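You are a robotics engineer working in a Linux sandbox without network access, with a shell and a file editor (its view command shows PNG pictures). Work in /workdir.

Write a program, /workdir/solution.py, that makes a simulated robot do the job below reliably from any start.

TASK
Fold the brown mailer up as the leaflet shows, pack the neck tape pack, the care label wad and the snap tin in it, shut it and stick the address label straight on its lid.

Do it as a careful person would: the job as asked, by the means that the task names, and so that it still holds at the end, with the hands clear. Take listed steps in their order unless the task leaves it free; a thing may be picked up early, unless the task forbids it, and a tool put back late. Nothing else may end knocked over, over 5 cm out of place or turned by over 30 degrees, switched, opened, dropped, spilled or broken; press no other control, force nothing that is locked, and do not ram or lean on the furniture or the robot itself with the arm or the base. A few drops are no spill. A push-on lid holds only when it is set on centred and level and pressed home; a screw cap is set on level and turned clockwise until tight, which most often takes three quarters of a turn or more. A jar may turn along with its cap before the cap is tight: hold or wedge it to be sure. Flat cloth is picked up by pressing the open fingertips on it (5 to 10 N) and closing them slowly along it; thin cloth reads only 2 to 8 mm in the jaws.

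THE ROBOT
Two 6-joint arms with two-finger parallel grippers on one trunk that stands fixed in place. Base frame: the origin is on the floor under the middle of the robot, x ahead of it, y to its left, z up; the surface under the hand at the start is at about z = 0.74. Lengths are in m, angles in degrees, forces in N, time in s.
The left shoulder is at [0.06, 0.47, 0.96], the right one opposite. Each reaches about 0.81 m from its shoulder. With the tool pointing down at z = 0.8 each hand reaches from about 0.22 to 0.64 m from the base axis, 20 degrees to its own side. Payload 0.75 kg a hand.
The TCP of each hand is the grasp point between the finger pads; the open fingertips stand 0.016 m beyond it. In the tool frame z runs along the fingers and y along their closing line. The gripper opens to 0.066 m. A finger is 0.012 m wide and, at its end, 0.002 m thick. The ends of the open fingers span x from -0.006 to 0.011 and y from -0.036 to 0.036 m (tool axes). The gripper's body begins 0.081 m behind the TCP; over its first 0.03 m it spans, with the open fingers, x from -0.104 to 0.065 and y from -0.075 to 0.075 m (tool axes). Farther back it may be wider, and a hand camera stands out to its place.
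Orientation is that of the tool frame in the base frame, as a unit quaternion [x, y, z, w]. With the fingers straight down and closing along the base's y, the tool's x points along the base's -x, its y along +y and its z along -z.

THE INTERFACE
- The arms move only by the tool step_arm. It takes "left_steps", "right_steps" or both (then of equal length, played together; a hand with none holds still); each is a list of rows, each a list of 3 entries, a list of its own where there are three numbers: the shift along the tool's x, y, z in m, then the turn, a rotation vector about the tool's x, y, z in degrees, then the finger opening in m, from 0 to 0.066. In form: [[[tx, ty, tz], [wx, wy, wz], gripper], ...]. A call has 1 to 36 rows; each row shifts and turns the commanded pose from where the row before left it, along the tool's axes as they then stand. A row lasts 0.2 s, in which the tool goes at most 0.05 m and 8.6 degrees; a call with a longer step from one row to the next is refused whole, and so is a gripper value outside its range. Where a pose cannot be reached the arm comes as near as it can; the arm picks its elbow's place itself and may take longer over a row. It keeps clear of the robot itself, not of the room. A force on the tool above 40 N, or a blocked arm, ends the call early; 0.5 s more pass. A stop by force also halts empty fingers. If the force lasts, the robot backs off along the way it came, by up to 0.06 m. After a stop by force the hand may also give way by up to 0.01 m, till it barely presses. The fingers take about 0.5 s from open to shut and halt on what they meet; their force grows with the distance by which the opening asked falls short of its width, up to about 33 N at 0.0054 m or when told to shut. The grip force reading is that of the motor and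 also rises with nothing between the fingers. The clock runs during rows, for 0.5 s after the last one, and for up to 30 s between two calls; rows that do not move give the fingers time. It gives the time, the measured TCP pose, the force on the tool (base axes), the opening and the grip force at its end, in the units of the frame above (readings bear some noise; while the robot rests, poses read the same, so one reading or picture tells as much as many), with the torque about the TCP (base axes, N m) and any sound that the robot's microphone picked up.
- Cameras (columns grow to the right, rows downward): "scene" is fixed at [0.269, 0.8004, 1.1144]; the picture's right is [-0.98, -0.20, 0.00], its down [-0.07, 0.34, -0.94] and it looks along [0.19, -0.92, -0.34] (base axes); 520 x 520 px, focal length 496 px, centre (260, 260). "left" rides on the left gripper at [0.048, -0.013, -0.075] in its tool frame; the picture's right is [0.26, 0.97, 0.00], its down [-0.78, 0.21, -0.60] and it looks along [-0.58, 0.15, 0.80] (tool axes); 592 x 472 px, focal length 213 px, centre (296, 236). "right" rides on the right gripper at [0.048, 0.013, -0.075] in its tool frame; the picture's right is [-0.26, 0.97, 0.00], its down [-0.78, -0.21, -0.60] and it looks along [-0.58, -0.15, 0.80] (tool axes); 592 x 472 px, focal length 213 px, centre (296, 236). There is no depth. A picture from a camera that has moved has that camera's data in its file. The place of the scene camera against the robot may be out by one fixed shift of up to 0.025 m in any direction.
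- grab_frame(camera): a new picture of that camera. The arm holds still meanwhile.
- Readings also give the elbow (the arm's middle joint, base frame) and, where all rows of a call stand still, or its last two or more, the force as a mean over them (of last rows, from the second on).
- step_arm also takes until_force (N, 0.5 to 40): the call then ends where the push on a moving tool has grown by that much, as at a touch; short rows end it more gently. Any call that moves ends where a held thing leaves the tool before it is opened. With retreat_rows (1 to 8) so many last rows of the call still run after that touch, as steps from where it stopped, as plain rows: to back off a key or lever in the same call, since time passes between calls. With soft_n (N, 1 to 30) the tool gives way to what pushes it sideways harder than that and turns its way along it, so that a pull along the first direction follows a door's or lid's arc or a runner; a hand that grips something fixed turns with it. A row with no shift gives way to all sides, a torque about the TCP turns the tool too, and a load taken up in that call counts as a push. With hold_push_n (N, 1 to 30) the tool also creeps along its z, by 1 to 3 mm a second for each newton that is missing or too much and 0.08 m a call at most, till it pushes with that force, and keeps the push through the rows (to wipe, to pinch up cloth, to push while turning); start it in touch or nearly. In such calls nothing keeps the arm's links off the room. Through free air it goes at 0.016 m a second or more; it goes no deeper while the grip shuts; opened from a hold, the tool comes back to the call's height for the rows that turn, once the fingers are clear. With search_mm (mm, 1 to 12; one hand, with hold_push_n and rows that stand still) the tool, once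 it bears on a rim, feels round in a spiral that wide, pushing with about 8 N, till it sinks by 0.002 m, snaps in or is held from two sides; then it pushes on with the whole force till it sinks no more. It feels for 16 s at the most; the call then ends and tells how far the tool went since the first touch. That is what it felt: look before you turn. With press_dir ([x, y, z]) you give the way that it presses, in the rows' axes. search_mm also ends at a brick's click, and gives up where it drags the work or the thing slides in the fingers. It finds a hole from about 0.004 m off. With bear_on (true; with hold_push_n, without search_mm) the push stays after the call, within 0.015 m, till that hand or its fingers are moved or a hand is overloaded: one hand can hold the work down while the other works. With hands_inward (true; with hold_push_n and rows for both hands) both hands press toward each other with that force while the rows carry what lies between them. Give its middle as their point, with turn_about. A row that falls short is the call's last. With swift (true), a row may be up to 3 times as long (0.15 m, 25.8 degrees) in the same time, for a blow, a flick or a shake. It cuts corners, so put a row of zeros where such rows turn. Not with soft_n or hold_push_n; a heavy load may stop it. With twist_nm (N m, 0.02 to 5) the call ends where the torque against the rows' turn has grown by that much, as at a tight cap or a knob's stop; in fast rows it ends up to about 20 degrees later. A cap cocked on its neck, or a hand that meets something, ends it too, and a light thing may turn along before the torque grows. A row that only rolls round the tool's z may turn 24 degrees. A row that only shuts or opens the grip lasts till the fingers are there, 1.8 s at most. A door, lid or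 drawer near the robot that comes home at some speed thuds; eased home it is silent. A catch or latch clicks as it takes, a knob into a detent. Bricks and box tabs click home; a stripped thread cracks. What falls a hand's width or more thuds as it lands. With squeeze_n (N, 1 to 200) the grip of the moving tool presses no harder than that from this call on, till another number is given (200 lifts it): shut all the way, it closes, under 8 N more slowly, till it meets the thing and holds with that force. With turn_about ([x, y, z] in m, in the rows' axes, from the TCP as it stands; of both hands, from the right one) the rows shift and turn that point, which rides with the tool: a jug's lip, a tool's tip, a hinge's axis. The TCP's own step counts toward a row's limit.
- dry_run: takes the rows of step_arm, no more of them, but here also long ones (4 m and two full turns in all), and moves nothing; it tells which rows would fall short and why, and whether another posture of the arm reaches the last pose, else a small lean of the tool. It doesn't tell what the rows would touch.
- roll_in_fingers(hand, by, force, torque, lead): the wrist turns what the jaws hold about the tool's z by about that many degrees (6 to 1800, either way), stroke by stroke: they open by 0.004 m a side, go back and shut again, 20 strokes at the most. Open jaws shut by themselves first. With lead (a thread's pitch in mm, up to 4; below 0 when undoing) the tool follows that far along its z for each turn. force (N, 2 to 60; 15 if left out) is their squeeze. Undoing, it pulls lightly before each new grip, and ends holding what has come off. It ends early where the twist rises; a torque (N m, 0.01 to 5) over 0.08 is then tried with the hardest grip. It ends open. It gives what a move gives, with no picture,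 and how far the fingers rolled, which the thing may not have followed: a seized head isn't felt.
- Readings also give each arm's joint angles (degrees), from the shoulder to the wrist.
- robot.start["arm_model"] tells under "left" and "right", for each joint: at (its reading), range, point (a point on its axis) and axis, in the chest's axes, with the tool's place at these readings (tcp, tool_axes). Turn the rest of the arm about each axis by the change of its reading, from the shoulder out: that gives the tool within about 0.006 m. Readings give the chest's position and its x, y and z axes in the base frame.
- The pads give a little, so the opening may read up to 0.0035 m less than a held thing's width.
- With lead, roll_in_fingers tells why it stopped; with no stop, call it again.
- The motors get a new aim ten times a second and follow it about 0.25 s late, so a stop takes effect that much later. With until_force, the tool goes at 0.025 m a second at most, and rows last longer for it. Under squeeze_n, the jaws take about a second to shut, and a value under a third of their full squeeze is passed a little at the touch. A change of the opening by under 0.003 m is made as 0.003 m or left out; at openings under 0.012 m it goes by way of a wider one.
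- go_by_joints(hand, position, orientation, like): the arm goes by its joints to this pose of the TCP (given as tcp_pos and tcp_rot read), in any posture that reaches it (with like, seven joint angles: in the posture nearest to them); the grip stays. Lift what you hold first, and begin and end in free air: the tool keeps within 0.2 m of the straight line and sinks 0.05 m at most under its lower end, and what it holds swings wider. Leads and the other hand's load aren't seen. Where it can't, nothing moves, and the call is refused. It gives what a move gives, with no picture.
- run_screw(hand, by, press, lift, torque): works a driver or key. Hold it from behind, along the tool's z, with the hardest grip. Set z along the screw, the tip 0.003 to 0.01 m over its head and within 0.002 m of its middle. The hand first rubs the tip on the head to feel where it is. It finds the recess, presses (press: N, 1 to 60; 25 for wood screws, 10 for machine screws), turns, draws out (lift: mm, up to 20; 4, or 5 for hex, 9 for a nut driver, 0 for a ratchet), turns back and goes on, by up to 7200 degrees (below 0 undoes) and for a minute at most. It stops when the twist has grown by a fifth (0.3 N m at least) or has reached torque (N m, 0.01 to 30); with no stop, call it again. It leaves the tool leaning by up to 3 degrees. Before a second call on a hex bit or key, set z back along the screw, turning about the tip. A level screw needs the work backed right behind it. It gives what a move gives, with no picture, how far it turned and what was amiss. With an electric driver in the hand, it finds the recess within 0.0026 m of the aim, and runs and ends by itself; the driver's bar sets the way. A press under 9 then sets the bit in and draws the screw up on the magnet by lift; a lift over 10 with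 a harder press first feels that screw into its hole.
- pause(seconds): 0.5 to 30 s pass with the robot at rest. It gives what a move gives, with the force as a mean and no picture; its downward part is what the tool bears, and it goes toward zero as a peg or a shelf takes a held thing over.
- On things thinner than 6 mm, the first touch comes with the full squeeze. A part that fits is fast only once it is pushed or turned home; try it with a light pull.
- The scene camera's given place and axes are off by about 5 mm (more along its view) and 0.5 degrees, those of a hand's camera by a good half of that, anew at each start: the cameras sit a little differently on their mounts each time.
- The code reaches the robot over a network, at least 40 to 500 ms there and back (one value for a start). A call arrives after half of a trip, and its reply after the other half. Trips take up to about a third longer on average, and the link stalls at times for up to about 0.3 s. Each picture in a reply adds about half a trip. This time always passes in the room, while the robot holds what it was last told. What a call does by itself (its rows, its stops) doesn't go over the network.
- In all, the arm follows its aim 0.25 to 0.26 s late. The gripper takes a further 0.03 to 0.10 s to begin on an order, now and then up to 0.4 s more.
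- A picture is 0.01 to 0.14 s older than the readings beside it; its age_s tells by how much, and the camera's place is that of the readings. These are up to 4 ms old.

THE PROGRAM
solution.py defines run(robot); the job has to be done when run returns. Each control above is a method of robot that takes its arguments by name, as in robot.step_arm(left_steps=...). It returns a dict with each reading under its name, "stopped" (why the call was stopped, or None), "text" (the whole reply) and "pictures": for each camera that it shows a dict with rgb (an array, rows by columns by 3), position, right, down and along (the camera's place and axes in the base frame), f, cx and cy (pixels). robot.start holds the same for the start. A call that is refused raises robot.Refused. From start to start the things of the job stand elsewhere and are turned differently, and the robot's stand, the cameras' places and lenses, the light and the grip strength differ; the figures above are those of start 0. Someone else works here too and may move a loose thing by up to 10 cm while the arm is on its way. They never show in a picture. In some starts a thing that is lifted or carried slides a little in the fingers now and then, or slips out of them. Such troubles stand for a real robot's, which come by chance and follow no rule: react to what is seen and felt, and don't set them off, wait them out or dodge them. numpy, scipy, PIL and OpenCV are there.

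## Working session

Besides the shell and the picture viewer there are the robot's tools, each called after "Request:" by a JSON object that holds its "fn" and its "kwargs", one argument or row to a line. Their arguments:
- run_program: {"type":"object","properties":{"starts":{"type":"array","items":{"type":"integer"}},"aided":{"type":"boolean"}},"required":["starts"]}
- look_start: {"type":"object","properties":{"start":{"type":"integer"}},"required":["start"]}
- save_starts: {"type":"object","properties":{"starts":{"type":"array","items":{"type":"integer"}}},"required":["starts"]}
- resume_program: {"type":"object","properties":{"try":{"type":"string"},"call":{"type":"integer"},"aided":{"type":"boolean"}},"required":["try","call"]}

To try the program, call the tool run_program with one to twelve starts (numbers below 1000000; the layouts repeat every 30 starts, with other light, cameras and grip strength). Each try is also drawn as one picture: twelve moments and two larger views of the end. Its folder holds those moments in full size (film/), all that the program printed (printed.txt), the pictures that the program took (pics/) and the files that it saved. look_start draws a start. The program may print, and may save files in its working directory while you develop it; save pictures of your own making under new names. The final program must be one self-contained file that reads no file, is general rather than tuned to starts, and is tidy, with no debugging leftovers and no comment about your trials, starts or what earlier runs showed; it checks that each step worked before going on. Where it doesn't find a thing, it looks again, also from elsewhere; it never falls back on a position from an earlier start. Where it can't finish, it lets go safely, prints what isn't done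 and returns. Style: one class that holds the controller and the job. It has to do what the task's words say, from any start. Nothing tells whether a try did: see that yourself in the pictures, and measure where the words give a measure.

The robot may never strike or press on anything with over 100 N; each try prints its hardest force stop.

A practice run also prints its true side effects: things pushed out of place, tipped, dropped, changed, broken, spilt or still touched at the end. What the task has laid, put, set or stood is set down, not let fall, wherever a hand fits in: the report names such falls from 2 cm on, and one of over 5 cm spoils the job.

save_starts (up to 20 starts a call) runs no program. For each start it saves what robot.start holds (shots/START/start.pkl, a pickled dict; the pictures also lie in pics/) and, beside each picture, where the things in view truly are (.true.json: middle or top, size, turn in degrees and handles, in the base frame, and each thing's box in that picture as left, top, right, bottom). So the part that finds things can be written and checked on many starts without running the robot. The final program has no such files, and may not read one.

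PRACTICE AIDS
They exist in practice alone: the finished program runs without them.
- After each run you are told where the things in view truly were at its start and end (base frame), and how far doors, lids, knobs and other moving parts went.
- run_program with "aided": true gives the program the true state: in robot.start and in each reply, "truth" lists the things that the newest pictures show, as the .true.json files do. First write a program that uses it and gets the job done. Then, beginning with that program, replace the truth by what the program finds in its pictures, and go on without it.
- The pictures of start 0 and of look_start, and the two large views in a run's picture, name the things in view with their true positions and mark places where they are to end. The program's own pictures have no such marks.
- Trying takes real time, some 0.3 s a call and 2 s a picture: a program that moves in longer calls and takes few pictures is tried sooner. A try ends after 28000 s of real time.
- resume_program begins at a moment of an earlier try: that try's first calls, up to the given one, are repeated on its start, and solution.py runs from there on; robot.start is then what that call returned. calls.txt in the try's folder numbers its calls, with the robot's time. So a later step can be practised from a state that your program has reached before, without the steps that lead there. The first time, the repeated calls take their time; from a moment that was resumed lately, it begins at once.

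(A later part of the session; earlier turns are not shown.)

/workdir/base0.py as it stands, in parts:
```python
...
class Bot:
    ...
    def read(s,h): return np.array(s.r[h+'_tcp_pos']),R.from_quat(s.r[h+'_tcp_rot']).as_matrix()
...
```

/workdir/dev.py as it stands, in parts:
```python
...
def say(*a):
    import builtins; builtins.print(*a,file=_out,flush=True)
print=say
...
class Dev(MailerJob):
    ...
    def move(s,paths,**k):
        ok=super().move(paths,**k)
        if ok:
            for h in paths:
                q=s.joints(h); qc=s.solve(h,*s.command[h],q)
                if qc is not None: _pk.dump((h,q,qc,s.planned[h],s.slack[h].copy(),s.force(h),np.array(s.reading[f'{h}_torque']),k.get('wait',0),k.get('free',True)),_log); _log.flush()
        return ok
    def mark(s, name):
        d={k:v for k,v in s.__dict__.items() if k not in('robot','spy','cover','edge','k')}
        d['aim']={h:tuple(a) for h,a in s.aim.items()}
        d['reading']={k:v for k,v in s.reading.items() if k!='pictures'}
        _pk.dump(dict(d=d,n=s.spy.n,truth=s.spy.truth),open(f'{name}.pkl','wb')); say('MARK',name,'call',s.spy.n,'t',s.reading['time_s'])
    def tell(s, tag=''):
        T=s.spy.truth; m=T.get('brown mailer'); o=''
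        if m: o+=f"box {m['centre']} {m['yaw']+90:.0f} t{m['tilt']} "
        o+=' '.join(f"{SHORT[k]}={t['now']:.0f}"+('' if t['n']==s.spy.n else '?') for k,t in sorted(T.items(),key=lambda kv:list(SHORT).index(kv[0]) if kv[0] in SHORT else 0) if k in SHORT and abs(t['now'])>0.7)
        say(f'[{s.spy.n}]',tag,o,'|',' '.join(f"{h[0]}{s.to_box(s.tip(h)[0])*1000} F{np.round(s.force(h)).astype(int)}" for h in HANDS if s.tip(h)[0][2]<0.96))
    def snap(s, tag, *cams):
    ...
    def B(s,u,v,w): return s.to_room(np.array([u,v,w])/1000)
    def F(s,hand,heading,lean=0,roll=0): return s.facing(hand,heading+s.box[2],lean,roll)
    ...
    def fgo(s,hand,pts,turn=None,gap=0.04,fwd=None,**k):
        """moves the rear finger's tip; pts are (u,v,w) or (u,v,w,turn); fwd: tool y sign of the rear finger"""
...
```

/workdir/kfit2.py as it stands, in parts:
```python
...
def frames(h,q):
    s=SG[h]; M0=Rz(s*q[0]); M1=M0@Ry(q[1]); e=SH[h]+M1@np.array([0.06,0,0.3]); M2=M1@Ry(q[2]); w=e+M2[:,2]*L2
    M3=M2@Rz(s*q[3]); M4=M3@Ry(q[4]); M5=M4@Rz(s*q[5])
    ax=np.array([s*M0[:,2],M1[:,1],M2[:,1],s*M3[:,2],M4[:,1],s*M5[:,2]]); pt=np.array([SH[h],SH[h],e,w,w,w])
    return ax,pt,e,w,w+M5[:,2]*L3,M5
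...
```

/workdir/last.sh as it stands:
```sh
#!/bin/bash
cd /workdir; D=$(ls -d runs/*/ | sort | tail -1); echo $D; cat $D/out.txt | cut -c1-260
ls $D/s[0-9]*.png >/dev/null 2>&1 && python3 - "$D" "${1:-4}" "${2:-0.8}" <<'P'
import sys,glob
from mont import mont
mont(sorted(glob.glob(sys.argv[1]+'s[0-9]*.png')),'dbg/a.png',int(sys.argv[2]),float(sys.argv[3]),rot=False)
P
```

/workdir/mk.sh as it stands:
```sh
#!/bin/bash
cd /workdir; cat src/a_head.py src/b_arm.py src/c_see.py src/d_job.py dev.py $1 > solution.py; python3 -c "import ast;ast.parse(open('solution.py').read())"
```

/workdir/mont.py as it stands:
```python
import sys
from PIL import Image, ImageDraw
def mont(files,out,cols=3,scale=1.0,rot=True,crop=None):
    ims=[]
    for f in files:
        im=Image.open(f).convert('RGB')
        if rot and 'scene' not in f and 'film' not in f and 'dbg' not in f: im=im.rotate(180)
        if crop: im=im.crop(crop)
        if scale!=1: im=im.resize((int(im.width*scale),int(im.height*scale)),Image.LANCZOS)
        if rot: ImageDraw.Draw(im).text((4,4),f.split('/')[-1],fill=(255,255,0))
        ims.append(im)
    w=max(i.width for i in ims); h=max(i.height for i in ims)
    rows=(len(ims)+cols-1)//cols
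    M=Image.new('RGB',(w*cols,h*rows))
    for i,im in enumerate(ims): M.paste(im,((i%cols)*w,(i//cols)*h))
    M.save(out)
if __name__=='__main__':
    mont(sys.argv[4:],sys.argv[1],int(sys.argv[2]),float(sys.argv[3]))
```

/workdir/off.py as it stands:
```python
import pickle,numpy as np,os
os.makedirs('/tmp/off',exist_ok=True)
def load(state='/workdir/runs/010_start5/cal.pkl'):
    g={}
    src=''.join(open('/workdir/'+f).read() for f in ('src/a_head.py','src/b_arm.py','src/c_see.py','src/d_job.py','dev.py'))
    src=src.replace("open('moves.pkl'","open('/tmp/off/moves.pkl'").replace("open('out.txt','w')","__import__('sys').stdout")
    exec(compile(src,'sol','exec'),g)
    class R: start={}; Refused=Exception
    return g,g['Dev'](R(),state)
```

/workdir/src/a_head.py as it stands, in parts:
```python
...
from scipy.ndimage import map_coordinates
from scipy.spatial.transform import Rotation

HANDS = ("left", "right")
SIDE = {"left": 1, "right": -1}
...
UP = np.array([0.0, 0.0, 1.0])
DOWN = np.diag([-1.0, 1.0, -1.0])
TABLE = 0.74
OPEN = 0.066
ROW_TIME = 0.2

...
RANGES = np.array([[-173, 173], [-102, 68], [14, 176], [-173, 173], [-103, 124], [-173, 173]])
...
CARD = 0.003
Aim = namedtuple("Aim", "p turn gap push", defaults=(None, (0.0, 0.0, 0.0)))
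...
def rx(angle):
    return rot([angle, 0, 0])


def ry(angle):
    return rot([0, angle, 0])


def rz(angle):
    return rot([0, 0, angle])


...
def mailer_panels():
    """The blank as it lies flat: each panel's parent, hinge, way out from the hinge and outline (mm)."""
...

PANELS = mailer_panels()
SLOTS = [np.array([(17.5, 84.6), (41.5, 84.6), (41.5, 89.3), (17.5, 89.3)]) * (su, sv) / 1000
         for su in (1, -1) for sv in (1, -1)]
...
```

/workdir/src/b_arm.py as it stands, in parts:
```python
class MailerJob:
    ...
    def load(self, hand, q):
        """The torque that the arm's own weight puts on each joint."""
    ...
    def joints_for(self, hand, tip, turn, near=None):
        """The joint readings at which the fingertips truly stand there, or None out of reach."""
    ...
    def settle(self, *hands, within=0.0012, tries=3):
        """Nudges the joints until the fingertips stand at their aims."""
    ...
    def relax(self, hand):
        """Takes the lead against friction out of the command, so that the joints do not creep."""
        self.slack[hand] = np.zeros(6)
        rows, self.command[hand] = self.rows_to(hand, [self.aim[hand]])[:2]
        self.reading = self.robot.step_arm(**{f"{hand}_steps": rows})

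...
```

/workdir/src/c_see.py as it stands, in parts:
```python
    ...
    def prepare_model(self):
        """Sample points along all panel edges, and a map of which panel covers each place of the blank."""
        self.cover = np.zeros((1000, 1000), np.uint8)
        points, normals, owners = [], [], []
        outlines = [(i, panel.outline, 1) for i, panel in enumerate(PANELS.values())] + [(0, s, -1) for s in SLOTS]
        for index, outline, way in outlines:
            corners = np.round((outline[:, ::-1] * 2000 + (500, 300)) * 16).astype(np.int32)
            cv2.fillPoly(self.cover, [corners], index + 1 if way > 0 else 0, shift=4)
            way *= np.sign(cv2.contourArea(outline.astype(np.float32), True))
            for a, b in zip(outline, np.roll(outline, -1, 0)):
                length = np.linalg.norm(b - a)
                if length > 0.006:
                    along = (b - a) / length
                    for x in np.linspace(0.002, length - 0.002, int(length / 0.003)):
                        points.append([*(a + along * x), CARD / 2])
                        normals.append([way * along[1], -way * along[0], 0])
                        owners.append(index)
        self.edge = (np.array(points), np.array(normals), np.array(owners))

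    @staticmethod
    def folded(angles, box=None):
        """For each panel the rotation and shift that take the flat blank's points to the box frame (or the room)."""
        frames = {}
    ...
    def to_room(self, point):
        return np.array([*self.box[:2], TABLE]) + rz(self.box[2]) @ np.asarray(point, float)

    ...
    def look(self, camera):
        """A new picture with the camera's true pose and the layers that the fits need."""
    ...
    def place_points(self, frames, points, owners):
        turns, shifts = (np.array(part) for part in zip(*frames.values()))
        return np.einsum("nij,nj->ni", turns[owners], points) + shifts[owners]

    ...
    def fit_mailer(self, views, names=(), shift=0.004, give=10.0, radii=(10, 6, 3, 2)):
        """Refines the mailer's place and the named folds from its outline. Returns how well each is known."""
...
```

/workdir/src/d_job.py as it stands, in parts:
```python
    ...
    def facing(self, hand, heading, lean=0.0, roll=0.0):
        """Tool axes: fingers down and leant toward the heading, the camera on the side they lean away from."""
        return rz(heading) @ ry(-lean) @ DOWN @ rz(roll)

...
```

Request:
{"fn": "resume_program", "kwargs": {
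  "try": "010_start5",
  "call": 37
}}

```text
start 5: the program ran to its end; ended at 82 s after 10 calls; force stops 0; side effects: none; picture: runs/027_start5/film.png
truly, at the start (base frame, m): brown mailer middle [0.35, 0.013, 0.741], turned -90.0 degrees; neck tape pack middle [0.432, 0.344, 0.756], turned 131.0 degrees; brown mailer inside top [0.354, 0.013, 0.743], turned -90.0 degrees; care label wad middle [0.531, 0.441, 0.757], turned 138.0 degrees; snap tin middle [0.48, 0.397, 0.757], turned 134.0 degrees; address label middle [0.355, -0.283, 0.816], turned -94.0 degrees; brown mailer front wall middle [0.263, 0.013, 0.741], turned to 0.0 degrees (shut 90.0, open 0.0); brown mailer right front ear middle [0.263, -0.102, 0.741], turned to -0.0 degrees (shut 90.0, open 0.0); trim board middle [0.481, 0.392, 0.744], turned 134.0 degrees; brown mailer right outer wall middle [0.35, -0.112, 0.741], turned to -0.0 degrees (shut 90.0, open 0.0); brown mailer left front ear middle [0.264, 0.128, 0.741], turned to -0.0 degrees (shut 90.0, open 0.0); brown mailer right wall top middle [0.35, -0.147, 0.741], turned to 0.0 degrees (shut 90.0, open 0.0); brown mailer back wall middle [0.439, 0.013, 0.741], turned to -0.0 degrees (shut 90.0, open 0.0); brown mailer left outer wall middle [0.351, 0.138, 0.741], turned to -0.0 degrees (shut 90.0, open 0.0); brown mailer right back ear middle [0.437, -0.102, 0.741], turned to 0.0 degrees (shut 90.0, open 0.0); brown mailer right inner wall middle [0.35, -0.181, 0.741], turned to 0.0 degrees (shut 90.0, open 0.0)
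truly, at the end (base frame, m): brown mailer middle [0.35, 0.013, 0.741], turned -90.0 degrees; neck tape pack middle [0.432, 0.344, 0.756], turned 131.0 degrees; brown mailer inside top [0.354, 0.013, 0.743], turned -90.0 degrees; care label wad middle [0.531, 0.441, 0.757], turned 138.0 degrees; snap tin middle [0.48, 0.397, 0.757], turned 134.0 degrees; address label middle [0.355, -0.283, 0.816], turned -94.0 degrees; brown mailer left outer wall middle [0.351, 0.138, 0.741], turned to -0.0 degrees (shut 90.0, open 0.0); brown mailer left wall top middle [0.351, 0.173, 0.741], turned to 0.0 degrees (shut 90.0, open 0.0); brown mailer left front ear middle [0.264, 0.128, 0.741], turned to -0.0 degrees (shut 90.0, open 0.0); brown mailer left inner wall middle [0.351, 0.207, 0.741], turned to 0.0 degrees (shut 90.0, open 0.0); brown mailer left back ear middle [0.437, 0.127, 0.741], turned to 0.0 degrees (shut 90.0, open 0.0); brown mailer front wall middle [0.263, 0.013, 0.741], turned to 0.0 degrees (shut 90.0, open 0.0); brown mailer back wall middle [0.439, 0.013, 0.741], turned to -0.0 degrees (shut 90.0, open 0.0); brown mailer left lid wing middle [0.525, 0.117, 0.741], turned to 0.0 degrees (shut 90.0, open 0.0); brown mailer lid middle [0.525, 0.012, 0.741], turned to -0.0 degrees (shut 90.0, open 0.0); brown mailer right wall top middle [0.35, -0.147, 0.741], turned to 0.0 degrees (shut 90.0, open 0.0)
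truly, parts that move: brown mailer front wall turns from 90 (shut) to 0 (open) degrees: 0 at the start, 0 to 0 on the way, 0 at the end; brown mailer right front ear turns from 90 (shut) to 0 (open) degrees: -0 at the start, -0 to -0 on the way, -0 at the end; brown mailer right outer wall turns from 90 (shut) to 0 (open) degrees: -0 at the start, -0 to -0 on the way, -0 at the end; brown mailer left front ear turns from 90 (shut) to 0 (open) degrees: -0 at the start, -0 to -0 on the way, -0 at the end; brown mailer right wall top turns from 90 (shut) to 0 (open) degrees: 0 at the start, 0 to 0 on the way, 0 at the end; brown mailer back wall turns from 90 (shut) to 0 (open) degrees: -0 at the start, -0 to -0 on the way, -0 at the end; brown mailer left outer wall turns from 90 (shut) to 0 (open) degrees: -0 at the start, -0 to -0 on the way, -0 at the end; brown mailer right back ear turns from 90 (shut) to 0 (open) degrees: 0 at the start, 0 to 0 on the way, 0 at the end
```

```bash
cd /workdir && cat $(ls -d runs/*/ | sort | tail -1)out.txt; cat > gv2.py <<'E'
import pickle,numpy as np,cv2,glob
D=sorted(glob.glob('runs/*/'))[-1]
vs=pickle.load(open(D+'views.pkl','rb')); ims=[]
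for (rgb,(eye,ax),f,cx,cy,(tip,R)),k in zip(vs,(1,0,0,1)):
    a,z=np.meshgrid(np.arange(-130,130,0.5),np.arange(-240,20,0.5))
    P=tip+a[...,None]/1000*R[:,k]+z[...,None]/1000*R[:,2]
    l=(P-eye)@ax; px=(f*l[...,:2]/l[...,2:]+(cx-.5,cy-.5)).astype(np.float32)
    im=cv2.remap(rgb,px,None,cv2.INTER_CUBIC)[...,::-1]; im=np.ascontiguousarray((255*(im/255.)**0.55).astype(np.uint8))
    for t in range(-125,130,25):
        x=int((t+130)*2); im[::4,x]=(0,0,255); cv2.putText(im,str(t),(x-12,515),0,0.35,(255,0,0))
    for t in range(0,240,25):
        y=int((240-t)*2)-1; im[y,::4]=(0,0,255); cv2.putText(im,str(t),(0,y),0,0.35,(255,0,0))
    cv2.putText(im,'xy'[k],(30,20),0,0.8,(0,255,255),2); ims.append(im)
cv2.imwrite('dbg/a.png',np.hstack(ims[:3]))
E
python3 gv2.py
```

```text
(no output)
```

View /workdir/dbg/a.png

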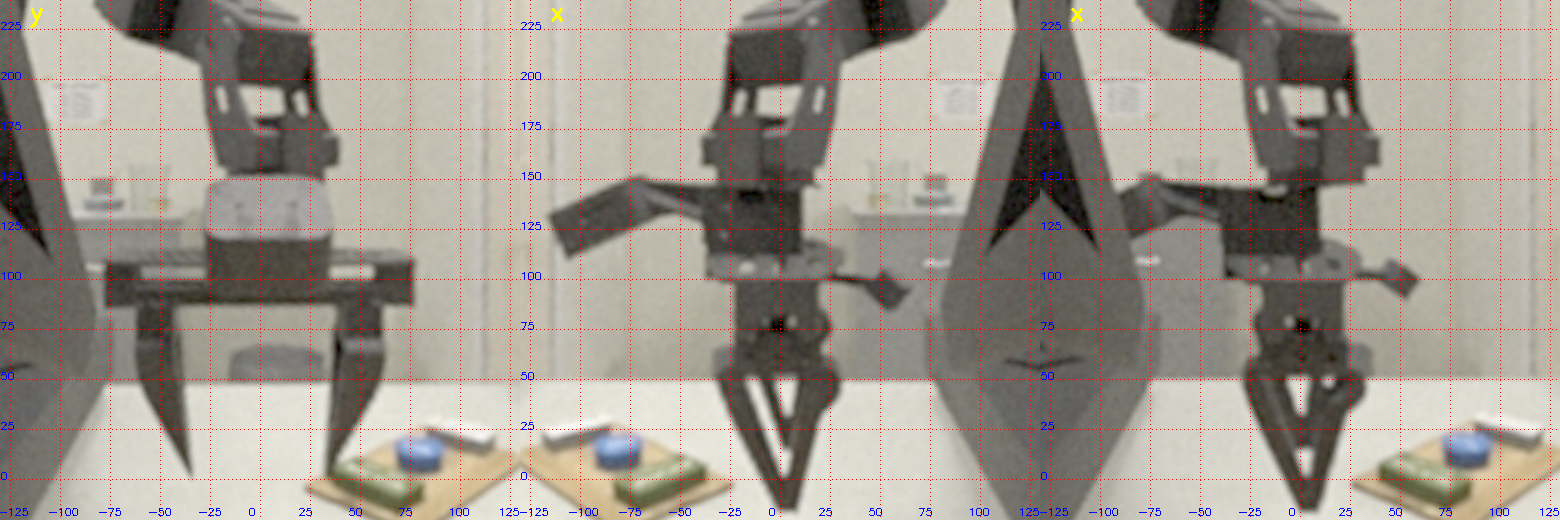

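```bash
cd /workdir && cat > src/b2_room.py <<'E'

    # ---------------------------------------------------------------- clearances

    @staticmethod
    def hand_points(aim):
        """Points on the gripper's hull in the room, the fingertips first."""
        fingers = FINGER + (0, aim.gap / 2, 0)
        return aim.p + np.vstack([fingers, fingers * (1, -1, 1), GRIPPER_BODY]) @ aim.turn.T

    @staticmethod
    def distance_to_panels(points, frames):
        """For each panel how near the points come to it."""
        nearest = {}
        for name, (turn, shift) in frames.items():
            local, outline = (points - shift) @ turn, PANELS[name].outline
            low, high = np.r_[outline.min(0), 0], np.r_[outline.max(0), CARD]
            nearest[name] = np.linalg.norm(np.maximum(np.maximum(low - local, local - high), 0), axis=1).min()
        return nearest
E
python3 - <<'E'
s=open('/workdir/src/a_head.py').read()
s=s.replace('''PANELS = mailer_panels()
''','''def block(xs, ys, behind, step=15):
    """Points all over a block of the gripper (mm; tool axes, from the fingertips)."""
    spans = [np.linspace(a, b, max(2, round((b - a) / step) + 1)) for a, b in (xs, ys, behind)]
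    return np.stack(np.meshgrid(*spans), -1).reshape(-1, 3) * (0.001, 0.001, -0.001)


FINGER = np.vstack([block((3 - width, 3 + width), (behind / 16, thickness), (behind, behind))[::2]
                    for behind, width, thickness in ((0, 5, 3), (10, 8, 7), (20, 11, 11), (30, 16, 16), (40, 21, 21),
                                                     (55, 28, 25), (70, 24, 25), (85, 24, 25))])
GRIPPER_BODY = np.vstack([block((-30, 30), (-75, 75), (97, 112)), block((-35, 30), (-30, 30), (125, 230), 30),
                          block((-110, -50), (-25, 25), (112, 150), 20), block((45, 65), (-25, 25), (83, 105), 20)])
PANELS = mailer_panels()
''')
open('/workdir/src/a_head.py','w').write(s)
s=open('/workdir/mk.sh').read().replace('src/b_arm.py','src/b_arm.py src/b2_room.py'); open('/workdir/mk.sh','w').write(s)
s=open('/workdir/off.py').read().replace("'src/b_arm.py',","'src/b_arm.py','src/b2_room.py',")
s+='''
def check(g,j,tag,aims,angles={},skip=()):
    """aims: {hand:(uvw mm,turn (room),gap)}"""
    from scipy.spatial.distance import cdist
    fr=j.folded(angles,j.box); P={}; o=tag+': '
    for h,(p,R,gap) in aims.items():
        a=g['Aim'](j.B(*p),R,gap); pts=j.hand_points(a); P[h]=pts
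        far=pts[((a.p-pts)@R[:,2])>0.025]
        d=j.distance_to_panels(far,fr); near=sorted(d.items(),key=lambda kv:kv[1])[:3]
        q=j.joints_for(h,a.p,R)
        o+=f"{h[0]} q={None if q is None else np.round(q).astype(int)} low={1000*(far[:,2].min()-0.74):.0f} xmin={pts[:,0].min():.3f} "+' '.join(f'{k}:{v*1000:.0f}' for k,v in near if v<0.03 and k not in skip)+' | '
    if len(P)==2: o+=f"hands {1000*cdist(*P.values()).min():.0f}"
    print(o)
'''
open('/workdir/off.py','w').write(s)
E
cat > t1.py <<'E'
from off import *
g,j=load(); globals().update({k:g[k] for k in('rz','ry','rx','DOWN')}); j.box=np.array([0.35,0.013,0])
def W(lean,side=0,roll=0): return rz(j.box[2])@ry(-side)@rx(-lean)@DOWN@rz(roll)
def fin(p,R,gap=40,s=1): return (np.array(p)-s*R[:,1]*gap/2,R,gap/1000)
def lid(a,v=66,r=118): return fin((56.6+r*np.cos(np.radians(a)),v,2+r*np.sin(np.radians(a))),W(52,0,a*0.9))
for hd,ln in((65,35),(45,35),(50,40)):
  for a in(20,85,104): check(g,j,f'back {hd} {ln} {a}',{'left':lid(a),'right':((-20,-45,7),j.F('right',hd,ln),0)},{'back':a,'lid':6,'left wing':25})
j.box=np.array([0.385,0.04,0])
for a in (0,45,85,104):
  R=rz(0)@ry(-7)@rx(-20)@DOWN@rz(-90)
  p=(-56.6-60*np.cos(np.radians(a)),60,2+60*np.sin(np.radians(a)))
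  for hp,hd,ln,gp in(((-5,-45,5),35,20,0.066),((0,-40,5),60,20,0)):
    check(g,j,f'front {a} {R[:,1].round(2)}',{'left':fin(p,R,40,-np.sign(R[0,1])),'right':(hp,j.F('right',hd,ln),gp)},{'back':88,'front':a,'left wing':25})
E
python3 t1.py
```

```text
back 65 35 20: l q=[ 27  50  77  69  50 -39] low=44 xmin=0.442 left wing:2 lid:8 | r q=[ 57  35 110  89   5 -95] low=21 xmin=0.224 floor:18 front:20 right outer:21 | hands 157
back 65 35 85: l q=[  33   26  107   78   43 -105] low=120 xmin=0.318 left wing:9 lid:10 tuck:22 | r q=[ 57  35 110  89   5 -95] low=21 xmin=0.224 floor:18 front:20 right outer:21 | hands 93
back 65 35 104: l q=[  36   23  116   86   40 -129] low=114 xmin=0.281 left wing:0 lid:15 tuck:24 | r q=[ 57  35 110  89   5 -95] low=21 xmin=0.224 tuck:0 right wing:0 lid:1 | hands 92
back 45 35 20: l q=[ 27  50  77  69  50 -39] low=44 xmin=0.442 left wing:2 lid:8 | r q=[ 63  36 110 -84  10 100] low=21 xmin=0.198 floor:18 front:18 right outer:22 | hands 163
back 45 35 85: l q=[  33   26  107   78   43 -105] low=120 xmin=0.318 left wing:9 lid:10 tuck:22 | r q=[ 63  36 110 -84  10 100] low=21 xmin=0.198 floor:18 front:18 right outer:22 | hands 87
back 45 35 104: l q=[  36   23  116   86   40 -129] low=114 xmin=0.281 left wing:0 lid:15 tuck:24 | r q=[ 63  36 110 -84  10 100] low=21 xmin=0.198 lid:3 tuck:5 right wing:13 | hands 88
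back 50 40 20: l q=[ 27  50  77  69  50 -39] low=44 xmin=0.442 left wing:2 lid:8 | r q=[  62   36  114 -140   11  151] low=18 xmin=0.197 floor:15 front:15 right outer:19 | hands 176
back 50 40 85: l q=[  33   26  107   78   43 -105] low=120 xmin=0.318 left wing:9 lid:10 tuck:22 | r q=[  62   36  114 -140   11  151] low=18 xmin=0.197 floor:15 front:15 right outer:19 | hands 103
back 50 40 104: l q=[  36   23  116   86   40 -129] low=114 xmin=0.281 left wing:0 lid:15 tuck:24 | r q=[  62   36  114 -140   11  151] low=18 xmin=0.197 tuck:0 lid:1 right wing:13 | hands 100
front 0 [-1.   0.  -0.1]: l q=[ 55  28 119  25  15 120] low=24 xmin=0.200 front:22 left front ear:24 | r q=[ 59  46  82 -15  36  36] low=27 xmin=0.275 lid:0 tuck:9 floor:24 | hands 30
front 0 [-1.   0.  -0.1]: l q=[ 55  28 119  25  15 120] low=24 xmin=0.200 front:22 left front ear:24 | r q=[55 46 81  1 34 -5] low=27 xmin=0.287 right wing:0 lid:1 tuck:13 | hands 38
front 45 [-1.   0.  -0.1]: l q=[ 53  23 116  18  23 125] low=66 xmin=0.217 front:21 left front ear:25 | r q=[ 59  46  82 -15  36  36] low=27 xmin=0.275 lid:0 tuck:9 front:15 | hands 35
front 45 [-1.   0.  -0.1]: l q=[ 53  23 116  18  23 125] low=66 xmin=0.217 front:21 left front ear:25 | r q=[55 46 81  1 34 -5] low=27 xmin=0.287 right wing:0 lid:1 tuck:13 | hands 47
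front 85 [-1.   0.  -0.1]: l q=[ 49  24 110  18  29 122] low=83 xmin=0.255 left wing:17 front:21 left front ear:25 | r q=[ 59  46  82 -15  36  36] low=27 xmin=0.275 lid:0 right front ear:1 front:1 | hands 42
front 85 [-1.   0.  -0.1]: l q=[ 49  24 110  18  29 122] low=83 xmin=0.255 left wing:17 front:21 left front ear:25 | r q=[55 46 81  1 34 -5] low=27 xmin=0.287 right wing:0 lid:1 right front ear:3 | hands 31
front 104 [-1.   0.  -0.1]: l q=[ 47  26 107  18  30 119] low=82 xmin=0.274 left wing:0 lid:20 front:21 | r q=[ 59  46  82 -15  36  36] low=27 xmin=0.275 front:0 lid:0 right front ear:9 | hands 37
front 104 [-1.   0.  -0.1]: l q=[ 47  26 107  18  30 119] low=82 xmin=0.274 left wing:0 lid:20 front:21 | r q=[55 46 81  1 34 -5] low=27 xmin=0.287 front:0 right wing:0 lid:1 | hands 18
```

```bash
cd /workdir && cat > src/b2_room.py <<'E'

    # ---------------------------------------------------------------- clearances

    @staticmethod
    def hull(aim):
        """Points on the gripper's hull, all but the last 2 cm of the fingers."""
        fingers = FINGER + (0, aim.gap / 2, 0)
        return aim.p + np.vstack([fingers, fingers * (1, -1, 1), GRIPPER_BODY]) @ aim.turn.T

    def card_points(self, angles, box=None):
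        """Points all over the mailer when it is folded so."""
        return self.place_points(self.folded(angles, box), *self.face)

    def comfort(self, hand, aim):
        """How far, in degrees, the arm stays from its joint stops and awkward postures at this aim."""
        q = self.joints_for(hand, aim.p, aim.turn)
        hull = self.hull(aim)
        if q is None or hull[hull[:, 2] < PLINTH[1], 0].min(initial=1) < PLINTH[0] or hull[:, 2].min() < TABLE + 0.006:
            return -1.0
        return min((q - RANGES[:, 0]).min(), (RANGES[:, 1] - q).min(), q[2] - 25, q[4] - 8)

    def find_hold(self, hand, spots, states, sweep, gap=0.0):
        """The way of pressing on one of these spots that keeps clearest of the card and of the other hand."""
        card = cKDTree(np.vstack([self.card_points({**self.angles, **state}, self.box) for state in states]))
        other = cKDTree(np.vstack([self.hull(aim) for aim in sweep]))
        best = []
        for spot in spots:
            for lean, heading in [(0, 0)] + [(lean, heading) for lean in (15, 30, 42) for heading in range(-30, 150, 20)]:
                for roll in range(-180, 180, 30):
                    aim = Aim(self.to_room(spot), self.facing(hand, self.box[2] - SIDE[hand] * heading, lean, roll), gap)
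                    hull = self.hull(aim)
                    room = min(card.query(hull, distance_upper_bound=0.03)[0].min(), 0.02,
                               other.query(hull, distance_upper_bound=0.06)[0].min() - 0.025)
                    if room > 0.008:
                        ease = self.comfort(hand, aim)
                        if ease > 3:
                            best.append((room * 1000 + min(ease, 20) / 4 - lean / 15, room, ease, spot, heading, lean, roll, aim))
        return sorted(best, key=lambda b: -b[0])
E
python3 - <<'E'
s=open('/workdir/src/a_head.py').read()
s=s.replace('''for behind, width, thickness in ((0, 5, 3), (10, 8, 7), (20, 11, 11), (30, 16, 16), (40, 21, 21),
                                                     (55, 28, 25), (70, 24, 25), (85, 24, 25))])''','''for behind, width, thickness in ((28, 15, 15), (40, 21, 21), (55, 28, 25), (70, 24, 25), (85, 24, 25))])''')
s=s.replace('from scipy.spatial.transform','from scipy.spatial import cKDTree\nfrom scipy.spatial.transform')
s=s.replace('OPEN = 0.066\n',"PLINTH = (0.195, 0.86)  # the robot's plinth: below this height the hands keep ahead of this x\nOPEN = 0.066\n")
open('/workdir/src/a_head.py','w').write(s)
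s=open('/workdir/src/c_see.py').read()
s=s.replace('''        self.edge = (np.array(points), np.array(normals), np.array(owners))
''','''        self.edge = (np.array(points), np.array(normals), np.array(owners))
        cells = np.argwhere(self.cover[::14, ::14]) * 14
        inside = np.c_[(cells - (300, 500)) / 2000, np.full(len(cells), CARD / 2)]
        self.face = (np.vstack([inside, points[::2]]), np.r_[self.cover[tuple(cells.T)] - 1, owners[::2]])
''')
open('/workdir/src/c_see.py','w').write(s)
s=open('/workdir/dev.py').read().replace("'cover','edge'","'cover','edge','face'"); open('/workdir/dev.py','w').write(s)
s=open('/workdir/off.py').read().split('def check')[0]+'''
def check(g,j,tag,aims,angles={}):
    from scipy.spatial.distance import cdist
    C=j.card_points(angles,j.box); names=list(g['PANELS']); P={}; o=tag+': '
    for h,a in aims.items():
        pts=j.hull(a); P[h]=pts; d=cdist(pts,C).min(0)
        near=sorted(((d[j.face[1]==i].min(),n) for i,n in enumerate(names)))[:3]
        q=j.joints_for(h,a.p,a.turn)
        o+=f"{h[0]} q={None if q is None else np.round(q).astype(int)} ease={j.comfort(h,a):.0f} low={1000*(pts[:,2].min()-0.74):.0f} "+' '.join(f'{k}:{v*1000:.0f}' for v,k in near if v<0.02)+' | '
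    if len(P)==2: o+=f"hands {1000*cdist(*P.values()).min():.0f}"
    print(o)
def show(b,n=5):
    print(len(b))
    for x in b[:n]: print('   ',round(x[1]*1000),round(x[2]),np.array(x[3])*1000,x[4:7])
'''
open('/workdir/off.py','w').write(s)
E
cat > t1.py <<'E'
from off import *
import time
g,j=load(); globals().update({k:g[k] for k in('rz','ry','rx','DOWN','Aim')}); j.box=np.array([0.35,0.013,0])
def W(lean,side=0,roll=0): return rz(j.box[2])@ry(-side)@rx(-lean)@DOWN@rz(roll)
def fin(p,R,gap=40,s=1): return Aim(j.B(*p)-s*R[:,1]*gap/2000,R,gap/1000)
def lid(a,v=66,r=118): return fin((56.6+r*np.cos(np.radians(a)),v,2+r*np.sin(np.radians(a))),W(52,0,a*0.9))
t=time.time()
show(j.find_hold('right',[(-0.02,-0.045,0.005),(-0.02,-0.065,0.005)],[{'back':a,'lid':6} for a in (80,92,105)],[lid(a) for a in (0,50,80,105)])); print(time.time()-t)
j.box=np.array([0.385,0.04,0]); j.angles['back']=88
R=ry(-7)@rx(-20)@DOWN@rz(-90)
def fr(a): return fin((-56.6-60*np.cos(np.radians(a)),60,2+60*np.sin(np.radians(a))),R,40,-np.sign(R[0,1]))
for top in (60,85,105):
  show(j.find_hold('right',[(u,v,0.005) for u in (-0.01,0.01) for v in (-0.02,-0.05)],[{'front':a} for a in (0,30,60,top)],[fr(a) for a in (0,30,60,top)]))
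E
python3 t1.py
```

```text
39
    14 27 [-20. -45.   5.] (10, 30, -90)
    14 27 [-20. -65.   5.] (10, 30, -90)
    12 25 [-20. -65.   5.] (-10, 30, -120)
    12 22 [-20. -45.   5.] (-10, 30, -120)
    12 27 [-20. -65.   5.] (10, 30, 120)
0.8388669490814209
28
    19 7 [-10. -50.   5.] (50, 30, -150)
    19 4 [-10. -50.   5.] (70, 30, -150)
    14 21 [-10. -50.   5.] (30, 15, 90)
    14 22 [-10. -50.   5.] (50, 15, -120)
    14 17 [ 10. -50.   5.] (30, 30, -180)
12
    14 22 [-10. -50.   5.] (50, 15, -120)
    11 22 [-10. -50.   5.] (50, 15, -150)
    11 15 [-10. -50.   5.] (30, 15, 120)
    13 10 [-10. -50.   5.] (70, 30, -120)
    9 22 [-10. -50.   5.] (70, 15, -120)
0
```

```bash
cd /workdir && cat >> dev.py <<'E'
    def Wv(s,lean,side=0,roll=0): return rz(s.box[2])@ry(-side)@rx(-lean)@DOWN@rz(roll)
    def down(s,aims,force,above=0.05):
        s.move({h:a._replace(p=a.p-a.turn[:,2]*above) for h,a in aims.items()},speed=0.15)
        s.move({h:a._replace(p=a.p+UP*0.004) for h,a in aims.items()},speed=0.08)
        s.move({h:a._replace(push=(0,0,-force)) for h,a in aims.items()},speed=0.02,free=False,wait=1)
    def off(s,*hands,back=0.06):
        s.move({h:[s.aim[h]._replace(p=s.aim[h].p+UP*0.006,push=(0,0,0))] for h in hands},speed=0.02,free=False)
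        s.move({h:s.aim[h]._replace(p=s.aim[h].p-s.aim[h].turn[:,2]*back) for h in hands})
    def ready(s,h): return Aim(s.B(-40,SIDE[h]*190,150),s.F(h,-SIDE[h]*60,35),0.066)
    def view(s,tag,names=(),**guess):
        s.move({h:s.ready(h) for h in HANDS},wait=1,speed=0.15)
        vs=s.snap(tag,'left','right'); s.angles.update({k.replace('_',' '):v for k,v in guess.items()})
        sd=s.fit_mailer(vs,names,radii=(20,12,6,3,2)); say('   fit',s.box*(1000,1000,1),{k:round(float(v),1) for k,v in s.angles.items() if v},sd[3:])
        _pk.dump((vs,s.box,dict(s.angles),dict(s.spy.truth)),open(f'view_{tag}.pkl','wb'))
E
cat > e14.py <<'E'
def run(robot):
    j=Dev(robot,'/workdir/runs/025_start5/back2.pkl'); j.angles.update(back=0,lid=0)
    W=j.Wv
    def go(pts,R=W(52),gap=0.04,**k): return j.fgo('left',pts,R,gap,1,**k)
    j.down({'right':Aim(j.B(-20,-45,4),j.F('right',10,30,-90),0)},14); j.relax('right')
    U=175
    go([(U,150,60)]); go([(U,145,6)]); go([(U,98,6)],speed=0.05)
    def lid(a,v=66,r=U-56.6): return (56.6+r*np.cos(np.radians(a)),v,2+r*np.sin(np.radians(a)),W(52,0,a*0.9))
    go([lid(7,88),lid(14,76),lid(22)]+[lid(a) for a in (30,45,60,75,90,100)],speed=0.08,wait=1); j.snap('100','left','scene')
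    go([lid(85),lid(82,v=160)],speed=0.08); j.off('right')
    j.view('back',('back','lid','left wing'),back=88); j.mark('back')
    j.down({h:Aim(j.B(-20,SIDE[h]*125,4),j.F(h,-SIDE[h]*60,20),0) for h in HANDS},8)
    j.box=np.array([0.388,0.04,0])
    j.move({h:Aim(j.B(-20,SIDE[h]*125,4),j.F(h,-SIDE[h]*60,20),0,(0,0,-8)) for h in HANDS},speed=0.05,free=False,wait=1)
    j.off(*HANDS); j.view('drag',('back','lid','left wing')); j.mark('drag')
    j.down({'right':Aim(j.B(-10,-50,4),j.F('right',50,15,-120),0)},20); j.relax('right')
    R=rz(j.box[2])@ry(-7)@rx(-20)@DOWN@rz(-90); V=50; D=8; H=6; w0=3
    def go(pts,**k): return j.fgo('left',pts,R,0.04,1,**k)
    go([(-125,V,80)]); go([(-125,V,w0+5)]); j.settle('left')
    go([(-125,V,w0),(-125,V,w0,None,(0,0,-D))],speed=0.02,free=False,wait=1); w0=j.fin[2]
    go([(-118.5,V,w0,None,(H,0,-D))],speed=0.02,free=False,wait=1)
    def arc(a,h,d=0,r=62): return (-56.6-r*np.cos(np.radians(a)),V,w0+r*np.sin(np.radians(a)),None,h*np.array([np.cos(np.radians(a)),0,-np.sin(np.radians(a))])-(0,0,d))
    go([arc(0,H,D*.6),arc(0,H,D*.3),arc(0,H),arc(3,H),arc(10,H),arc(20,H)],speed=0.05,free=False); j.snap('f20','left')
    go([arc(30,H/2,r=58),arc(40,0,r=54)]+[arc(a,0,r=50) for a in (50,60,70,80)],speed=0.05,free=False); j.snap('f80','left','scene')
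    j.mark('front80')
E
./mk.sh e14.py
```

```text
(no output)
```

Request:
{"fn": "resume_program", "kwargs": {
  "try": "025_start5",
  "call": 79,
  "aided": true
}}

```text
start 5: the program ran to its end; ended at 179 s after 41 calls; force stops 0; side effects: tp box is still touched; picture: runs/028_start5/film.png
truly, at the start (base frame, m): brown mailer middle [0.35, 0.013, 0.741], turned -90.0 degrees; neck tape pack middle [0.432, 0.344, 0.756], turned 131.0 degrees; brown mailer inside top [0.354, 0.013, 0.743], turned -90.0 degrees; care label wad middle [0.531, 0.441, 0.757], turned 138.0 degrees; snap tin middle [0.48, 0.397, 0.757], turned 134.0 degrees; address label middle [0.355, -0.283, 0.816], turned -94.0 degrees; brown mailer front wall middle [0.263, 0.013, 0.741], turned to 0.0 degrees (shut 90.0, open 0.0); brown mailer right front ear middle [0.263, -0.102, 0.741], turned to -0.0 degrees (shut 90.0, open 0.0); trim board middle [0.481, 0.392, 0.744], turned 134.0 degrees; brown mailer right outer wall middle [0.35, -0.112, 0.741], turned to -0.0 degrees (shut 90.0, open 0.0); brown mailer left front ear middle [0.264, 0.128, 0.741], turned to -0.0 degrees (shut 90.0, open 0.0); brown mailer right wall top middle [0.35, -0.147, 0.741], turned to 0.0 degrees (shut 90.0, open 0.0); brown mailer back wall middle [0.439, 0.013, 0.741], turned to -0.0 degrees (shut 90.0, open 0.0); brown mailer left outer wall middle [0.351, 0.138, 0.741], turned to -0.0 degrees (shut 90.0, open 0.0); brown mailer right back ear middle [0.437, -0.102, 0.741], turned to 0.0 degrees (shut 90.0, open 0.0); brown mailer right inner wall middle [0.35, -0.181, 0.741], turned to 0.0 degrees (shut 90.0, open 0.0)
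truly, at the end (base frame, m): brown mailer middle [0.383, 0.034, 0.741], turned -91.0 degrees; neck tape pack middle [0.432, 0.344, 0.756], turned 131.0 degrees; brown mailer inside top [0.387, 0.034, 0.743], turned -91.0 degrees; care label wad middle [0.531, 0.441, 0.757], turned 138.0 degrees; address label middle [0.355, -0.283, 0.816], turned -94.0 degrees; brown mailer right outer wall middle [0.381, -0.091, 0.742], turned to 0.0 degrees (shut 90.0, open 0.0); brown mailer front wall middle [0.295, 0.036, 0.742], turned to 0.3 degrees (shut 90.0, open 0.0); brown mailer left front ear middle [0.298, 0.151, 0.742], turned to 0.0 degrees (shut 90.0, open 0.0); brown mailer right front ear middle [0.294, -0.079, 0.742], turned to 0.0 degrees (shut 90.0, open 0.0); brown mailer left outer wall middle [0.385, 0.159, 0.742], turned to 0.0 degrees (shut 90.0, open 0.0); brown mailer right wall top middle [0.38, -0.125, 0.742], turned to 0.3 degrees (shut 90.0, open 0.0); brown mailer back wall middle [0.463, 0.033, 0.762], turned to 41.2 degrees (shut 90.0, open 0.0); brown mailer right back ear middle [0.46, -0.082, 0.761], turned to 0.0 degrees (shut 90.0, open 0.0); brown mailer left wall top middle [0.386, 0.194, 0.742], turned to 0.2 degrees (shut 90.0, open 0.0); brown mailer right inner wall middle [0.379, -0.16, 0.742], turned to -0.0 degrees (shut 90.0, open 0.0); brown mailer left back ear middle [0.464, 0.148, 0.761], turned to 0.0 degrees (shut 90.0, open 0.0)
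truly, parts that move: brown mailer front wall turns from 90 (shut) to 0 (open) degrees: 0 at the start, 0 to 0.3 on the way, 0.3 at the end; brown mailer right front ear turns from 90 (shut) to 0 (open) degrees: -0 at the start, -0 to -0 on the way, 0 at the end; brown mailer right outer wall turns from 90 (shut) to 0 (open) degrees: -0 at the start, -0 to -0 on the way, 0 at the end; brown mailer left front ear turns from 90 (shut) to 0 (open) degrees: -0 at the start, -0 to -0 on the way, 0 at the end; brown mailer right wall top turns from 90 (shut) to 0 (open) degrees: 0 at the start, 0 to 0.3 on the way, 0.3 at the end; brown mailer back wall turns from 90 (shut) to 0 (open) degrees: -0 at the start, -0 to 100.3 on the way, 41.2 at the end; brown mailer left outer wall turns from 90 (shut) to 0 (open) degrees: -0 at the start, -0 to -0 on the way, 0 at the end; brown mailer right back ear turns from 90 (shut) to 0 (open) degrees: 0 at the start, 0 to 0 on the way, 0 at the end
```

```bash
cd /workdir && ./last.sh 5 0.55
```

```text
runs/028_start5/
    finger [172.8 148.3  59.6] [-9.6  2.8  2.4]
    finger [174.6 145.7   5. ] [-8.5  3.3  4.1]
    finger [175.7  99.9   3.5] [-8.7  4.4  3.1]
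    finger [ 38.1  67.8 119.6] [ 7.7 -3.5 -3.9]
[89] 100 box [0.351, 0.008, 0.741] -3 t0 B=100 L=7 lw=25 | l[ 18.1  67.8 119.5] F[ 8 -4 -4] r[-18.7 -48.5   5.5] F[ 3  0 16]
    finger [ 74.  161.1 120. ] [ 7.2 -3.5 -3.9]
[95] back box [0.351, 0.008, 0.741] -3 t0 B=44? L=7? lw=25? | l[-42.7 188.3 148.2] F[ 6 -4 -2] r[ -41.8 -188.5  148.7] F[ 5  6 -2]
   fit [353.8   9.7  -3.4] {'back': 79.3, 'lid': -2.5, 'left wing': 25.0} [ 4.6  8.5 10. ]
MARK back call 95 t 141.0
[104] drag box [0.38, 0.036, 0.742] 1 t0 B=44? L=7? lw=25? | l[-40.5 187.3 150.8] F[ 6 -5 -1] r[ -39.4 -189.7  151. ] F[ 6  6 -2]
   fit [383.4  37.4   0.6] {'back': 77.2, 'lid': -2.0, 'left wing': 25.0} [ 5.3  7.8 10. ]
MARK drag call 104 t 152.2
    finger [-125.8   50.5   78.7] [-3.3  6.4  0.6]
    finger [-125.3   48.7    7.7] [ 0.7 -1.1  2.6]
    finger [-124.6   52.8    1.6] [ 2.6 -1.5  9.8]
    finger [-118.5   51.2    1.7] [-13.    9.3  15.3]
    finger [-104.3   51.9   23. ] [-1.4  1.5 -5.5]
[117] f20 box [0.383, 0.034, 0.741] -1 t0 B=41 L=7? lw=25? | l[-84.5  52.2  25.7] F[-1  2 -6] r[ -9.2 -52.4   5.3] F[ 2  4 23]
    finger [-64.7  51.8  50.5] [-5.3  6.3  1.2]
[120] f80 box [0.383, 0.034, 0.741] -1 t0 B=41 L=7? lw=25? | l[-44.9  51.9  52.9] F[-5  6  1] r[ -9.2 -52.4   5.4] F[ 4  5 21]
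MARK front80 call 120 t 178.1
```

View /workdir/dbg/a.png

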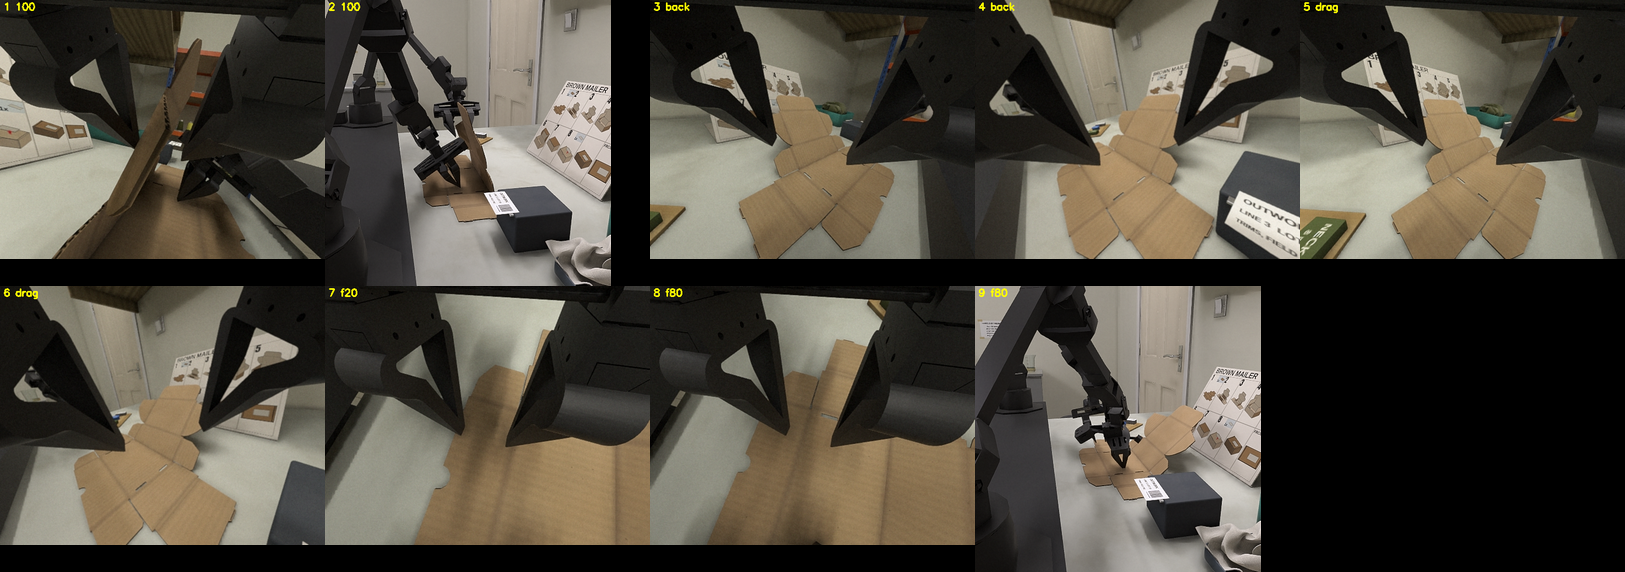

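```bash
cd /workdir && cat > t1.py <<'E'
from off import *
g,j=load('/workdir/runs/028_start5/drag.pkl'); globals().update({k:g[k] for k in('rz','ry','rx','DOWN','Aim')})
W=j.Wv
def fin(p,R,gap=66,s=1): return Aim(j.B(*p)-s*R[:,1]*gap/2000,R,gap/1000)
def lid(a,v=66,r=118): return fin((56.6+r*np.cos(np.radians(a)),v,2+r*np.sin(np.radians(a))),W(58,0,a*0.9))
for top in (115,125,135):
  show(j.find_hold('right',[(-0.02,-0.045,0.005),(-0.03,-0.075,0.005)],[{'back':a,'lid':6} for a in (80,92,105,top)],[lid(a) for a in (50,80,105,top)]),3)
for a in(30,60,100,130): check(g,j,str(a),{'left':lid(a)},{'back':a,'lid':6,'left wing':25})
E
python3 t1.py
```

```text
27
    14 25 [-30. -75.   5.] (10, 42, -90)
    14 24 [-30. -75.   5.] (10, 42, 90)
    14 19 [-30. -75.   5.] (-10, 42, -90)
1
    8 22 [-30. -75.   5.] (10, 42, 30)
0
30: l q=[ 23  48  78  74  55 -53] ease=20 low=57 left wing:1 lid:6 | 
60: l q=[ 25  36  95  78  52 -85] ease=32 low=98 left wing:4 lid:5 | 
100: l q=[  29   25  115   90   48 -134] ease=39 low=107 left wing:14 lid:14 | 
130: l q=None ease=-1 low=62 left wing:18 lid:20 | 
```

```bash
cd /workdir && cat > e15.py <<'E'
def run(robot):
    j=Dev(robot,'/workdir/runs/028_start5/drag.pkl')
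    W=j.Wv
    def go(pts,R=W(58),gap=0.066,**k): return j.fgo('left',pts,R,gap,1,**k)
    j.down({'right':Aim(j.B(-25,-70,4),j.F('right',10,42,-90),0)},16); j.relax('right')
    def lid(a,v=66,r=118): return (56.6+r*np.cos(np.radians(a)),v,2+r*np.sin(np.radians(a)),W(58,0,min(a*0.9,95)))
    go([lid(34,170)]); go([lid(34)],speed=0.06)
    for a in (50,60,70,85,100,92,84,76,68,60,50,60,75,90,105,118,105,95,85,75,65):
        j.move({'left':Aim(j.B(*lid(a)[:3])-lid(a)[3][:,1]*0.033,lid(a)[3],0.066)},speed=0.08,wait=1); j.look('scene'); j.tell(str(a))
    j.robot.pause(seconds=10); j.snap('wait','scene')
    go([lid(60,v=170)],speed=0.08); j.snap('out','scene'); j.off('right'); j.snap('off','scene')
E
./mk.sh e15.py
```

```text
(no output)
```

Request:
{"fn": "resume_program", "kwargs": {
  "try": "028_start5",
  "call": 104,
  "aided": true
}}

```text
start 5: the program ran to its end; ended at 216 s after 55 calls; force stops 0; side effects: none; picture: runs/029_start5/film.png
truly, at the start (base frame, m): brown mailer middle [0.35, 0.013, 0.741], turned -90.0 degrees; neck tape pack middle [0.432, 0.344, 0.756], turned 131.0 degrees; brown mailer inside top [0.354, 0.013, 0.743], turned -90.0 degrees; care label wad middle [0.531, 0.441, 0.757], turned 138.0 degrees; snap tin middle [0.48, 0.397, 0.757], turned 134.0 degrees; address label middle [0.355, -0.283, 0.816], turned -94.0 degrees; brown mailer front wall middle [0.263, 0.013, 0.741], turned to 0.0 degrees (shut 90.0, open 0.0); brown mailer right front ear middle [0.263, -0.102, 0.741], turned to -0.0 degrees (shut 90.0, open 0.0); trim board middle [0.481, 0.392, 0.744], turned 134.0 degrees; brown mailer right outer wall middle [0.35, -0.112, 0.741], turned to -0.0 degrees (shut 90.0, open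 0.0); brown mailer left front ear middle [0.264, 0.128, 0.741], turned to -0.0 degrees (shut 90.0, open 0.0); brown mailer right wall top middle [0.35, -0.147, 0.741], turned to 0.0 degrees (shut 90.0, open 0.0); brown mailer back wall middle [0.439, 0.013, 0.741], turned to -0.0 degrees (shut 90.0, open 0.0); brown mailer left outer wall middle [0.351, 0.138, 0.741], turned to -0.0 degrees (shut 90.0, open 0.0); brown mailer right back ear middle [0.437, -0.102, 0.741], turned to 0.0 degrees (shut 90.0, open 0.0); brown mailer right inner wall middle [0.35, -0.181, 0.741], turned to 0.0 degrees (shut 90.0, open 0.0)
truly, at the end (base frame, m): brown mailer middle [0.38, 0.036, 0.741], turned -89.0 degrees; neck tape pack middle [0.432, 0.344, 0.756], turned 131.0 degrees; brown mailer inside top [0.384, 0.036, 0.743], turned -89.0 degrees; care label wad middle [0.531, 0.441, 0.757], turned 138.0 degrees; snap tin middle [0.48, 0.397, 0.757], turned 134.0 degrees; address label middle [0.355, -0.283, 0.816], turned -94.0 degrees; brown mailer right front ear middle [0.295, -0.08, 0.742], turned to 0.0 degrees (shut 90.0, open 0.0); brown mailer left lid wing middle [0.491, 0.14, 0.846], turned to 24.8 degrees (shut 90.0, open 0.0); brown mailer front wall middle [0.292, 0.035, 0.742], turned to 0.0 degrees (shut 90.0, open 0.0); brown mailer right outer wall middle [0.381, -0.089, 0.742], turned to 0.0 degrees (shut 90.0, open 0.0); brown mailer left back ear middle [0.451, 0.152, 0.767], turned to 0.0 degrees (shut 90.0, open 0.0); brown mailer right wall top middle [0.382, -0.124, 0.742], turned to 0.3 degrees (shut 90.0, open 0.0); brown mailer right inner wall middle [0.382, -0.158, 0.742], turned to -0.0 degrees (shut 90.0, open 0.0); brown mailer left wall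 top middle [0.378, 0.196, 0.742], turned to 0.2 degrees (shut 90.0, open 0.0); brown mailer left inner wall middle [0.377, 0.23, 0.742], turned to -0.0 degrees (shut 90.0, open 0.0); brown mailer right back ear middle [0.454, -0.078, 0.767], turned to 0.0 degrees (shut 90.0, open 0.0)
truly, parts that move: brown mailer front wall turns from 90 (shut) to 0 (open) degrees: 0 at the start, 0 to 0 on the way, 0 at the end; brown mailer right front ear turns from 90 (shut) to 0 (open) degrees: -0 at the start, -0 to -0 on the way, 0 at the end; brown mailer right outer wall turns from 90 (shut) to 0 (open) degrees: -0 at the start, -0 to -0 on the way, 0 at the end; brown mailer left front ear turns from 90 (shut) to 0 (open) degrees: -0 at the start, -0 to -0 on the way, 0 at the end; brown mailer right wall top turns from 90 (shut) to 0 (open) degrees: 0 at the start, 0 to 0.3 on the way, 0.3 at the end; brown mailer back wall turns from 90 (shut) to 0 (open) degrees: -0 at the start, -0 to 118.1 on the way, 56.7 at the end; brown mailer left outer wall turns from 90 (shut) to 0 (open) degrees: -0 at the start, -0 to -0 on the way, 0 at the end; brown mailer right back ear turns from 90 (shut) to 0 (open) degrees: 0 at the start, 0 to 0 on the way, 0 at the end
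```

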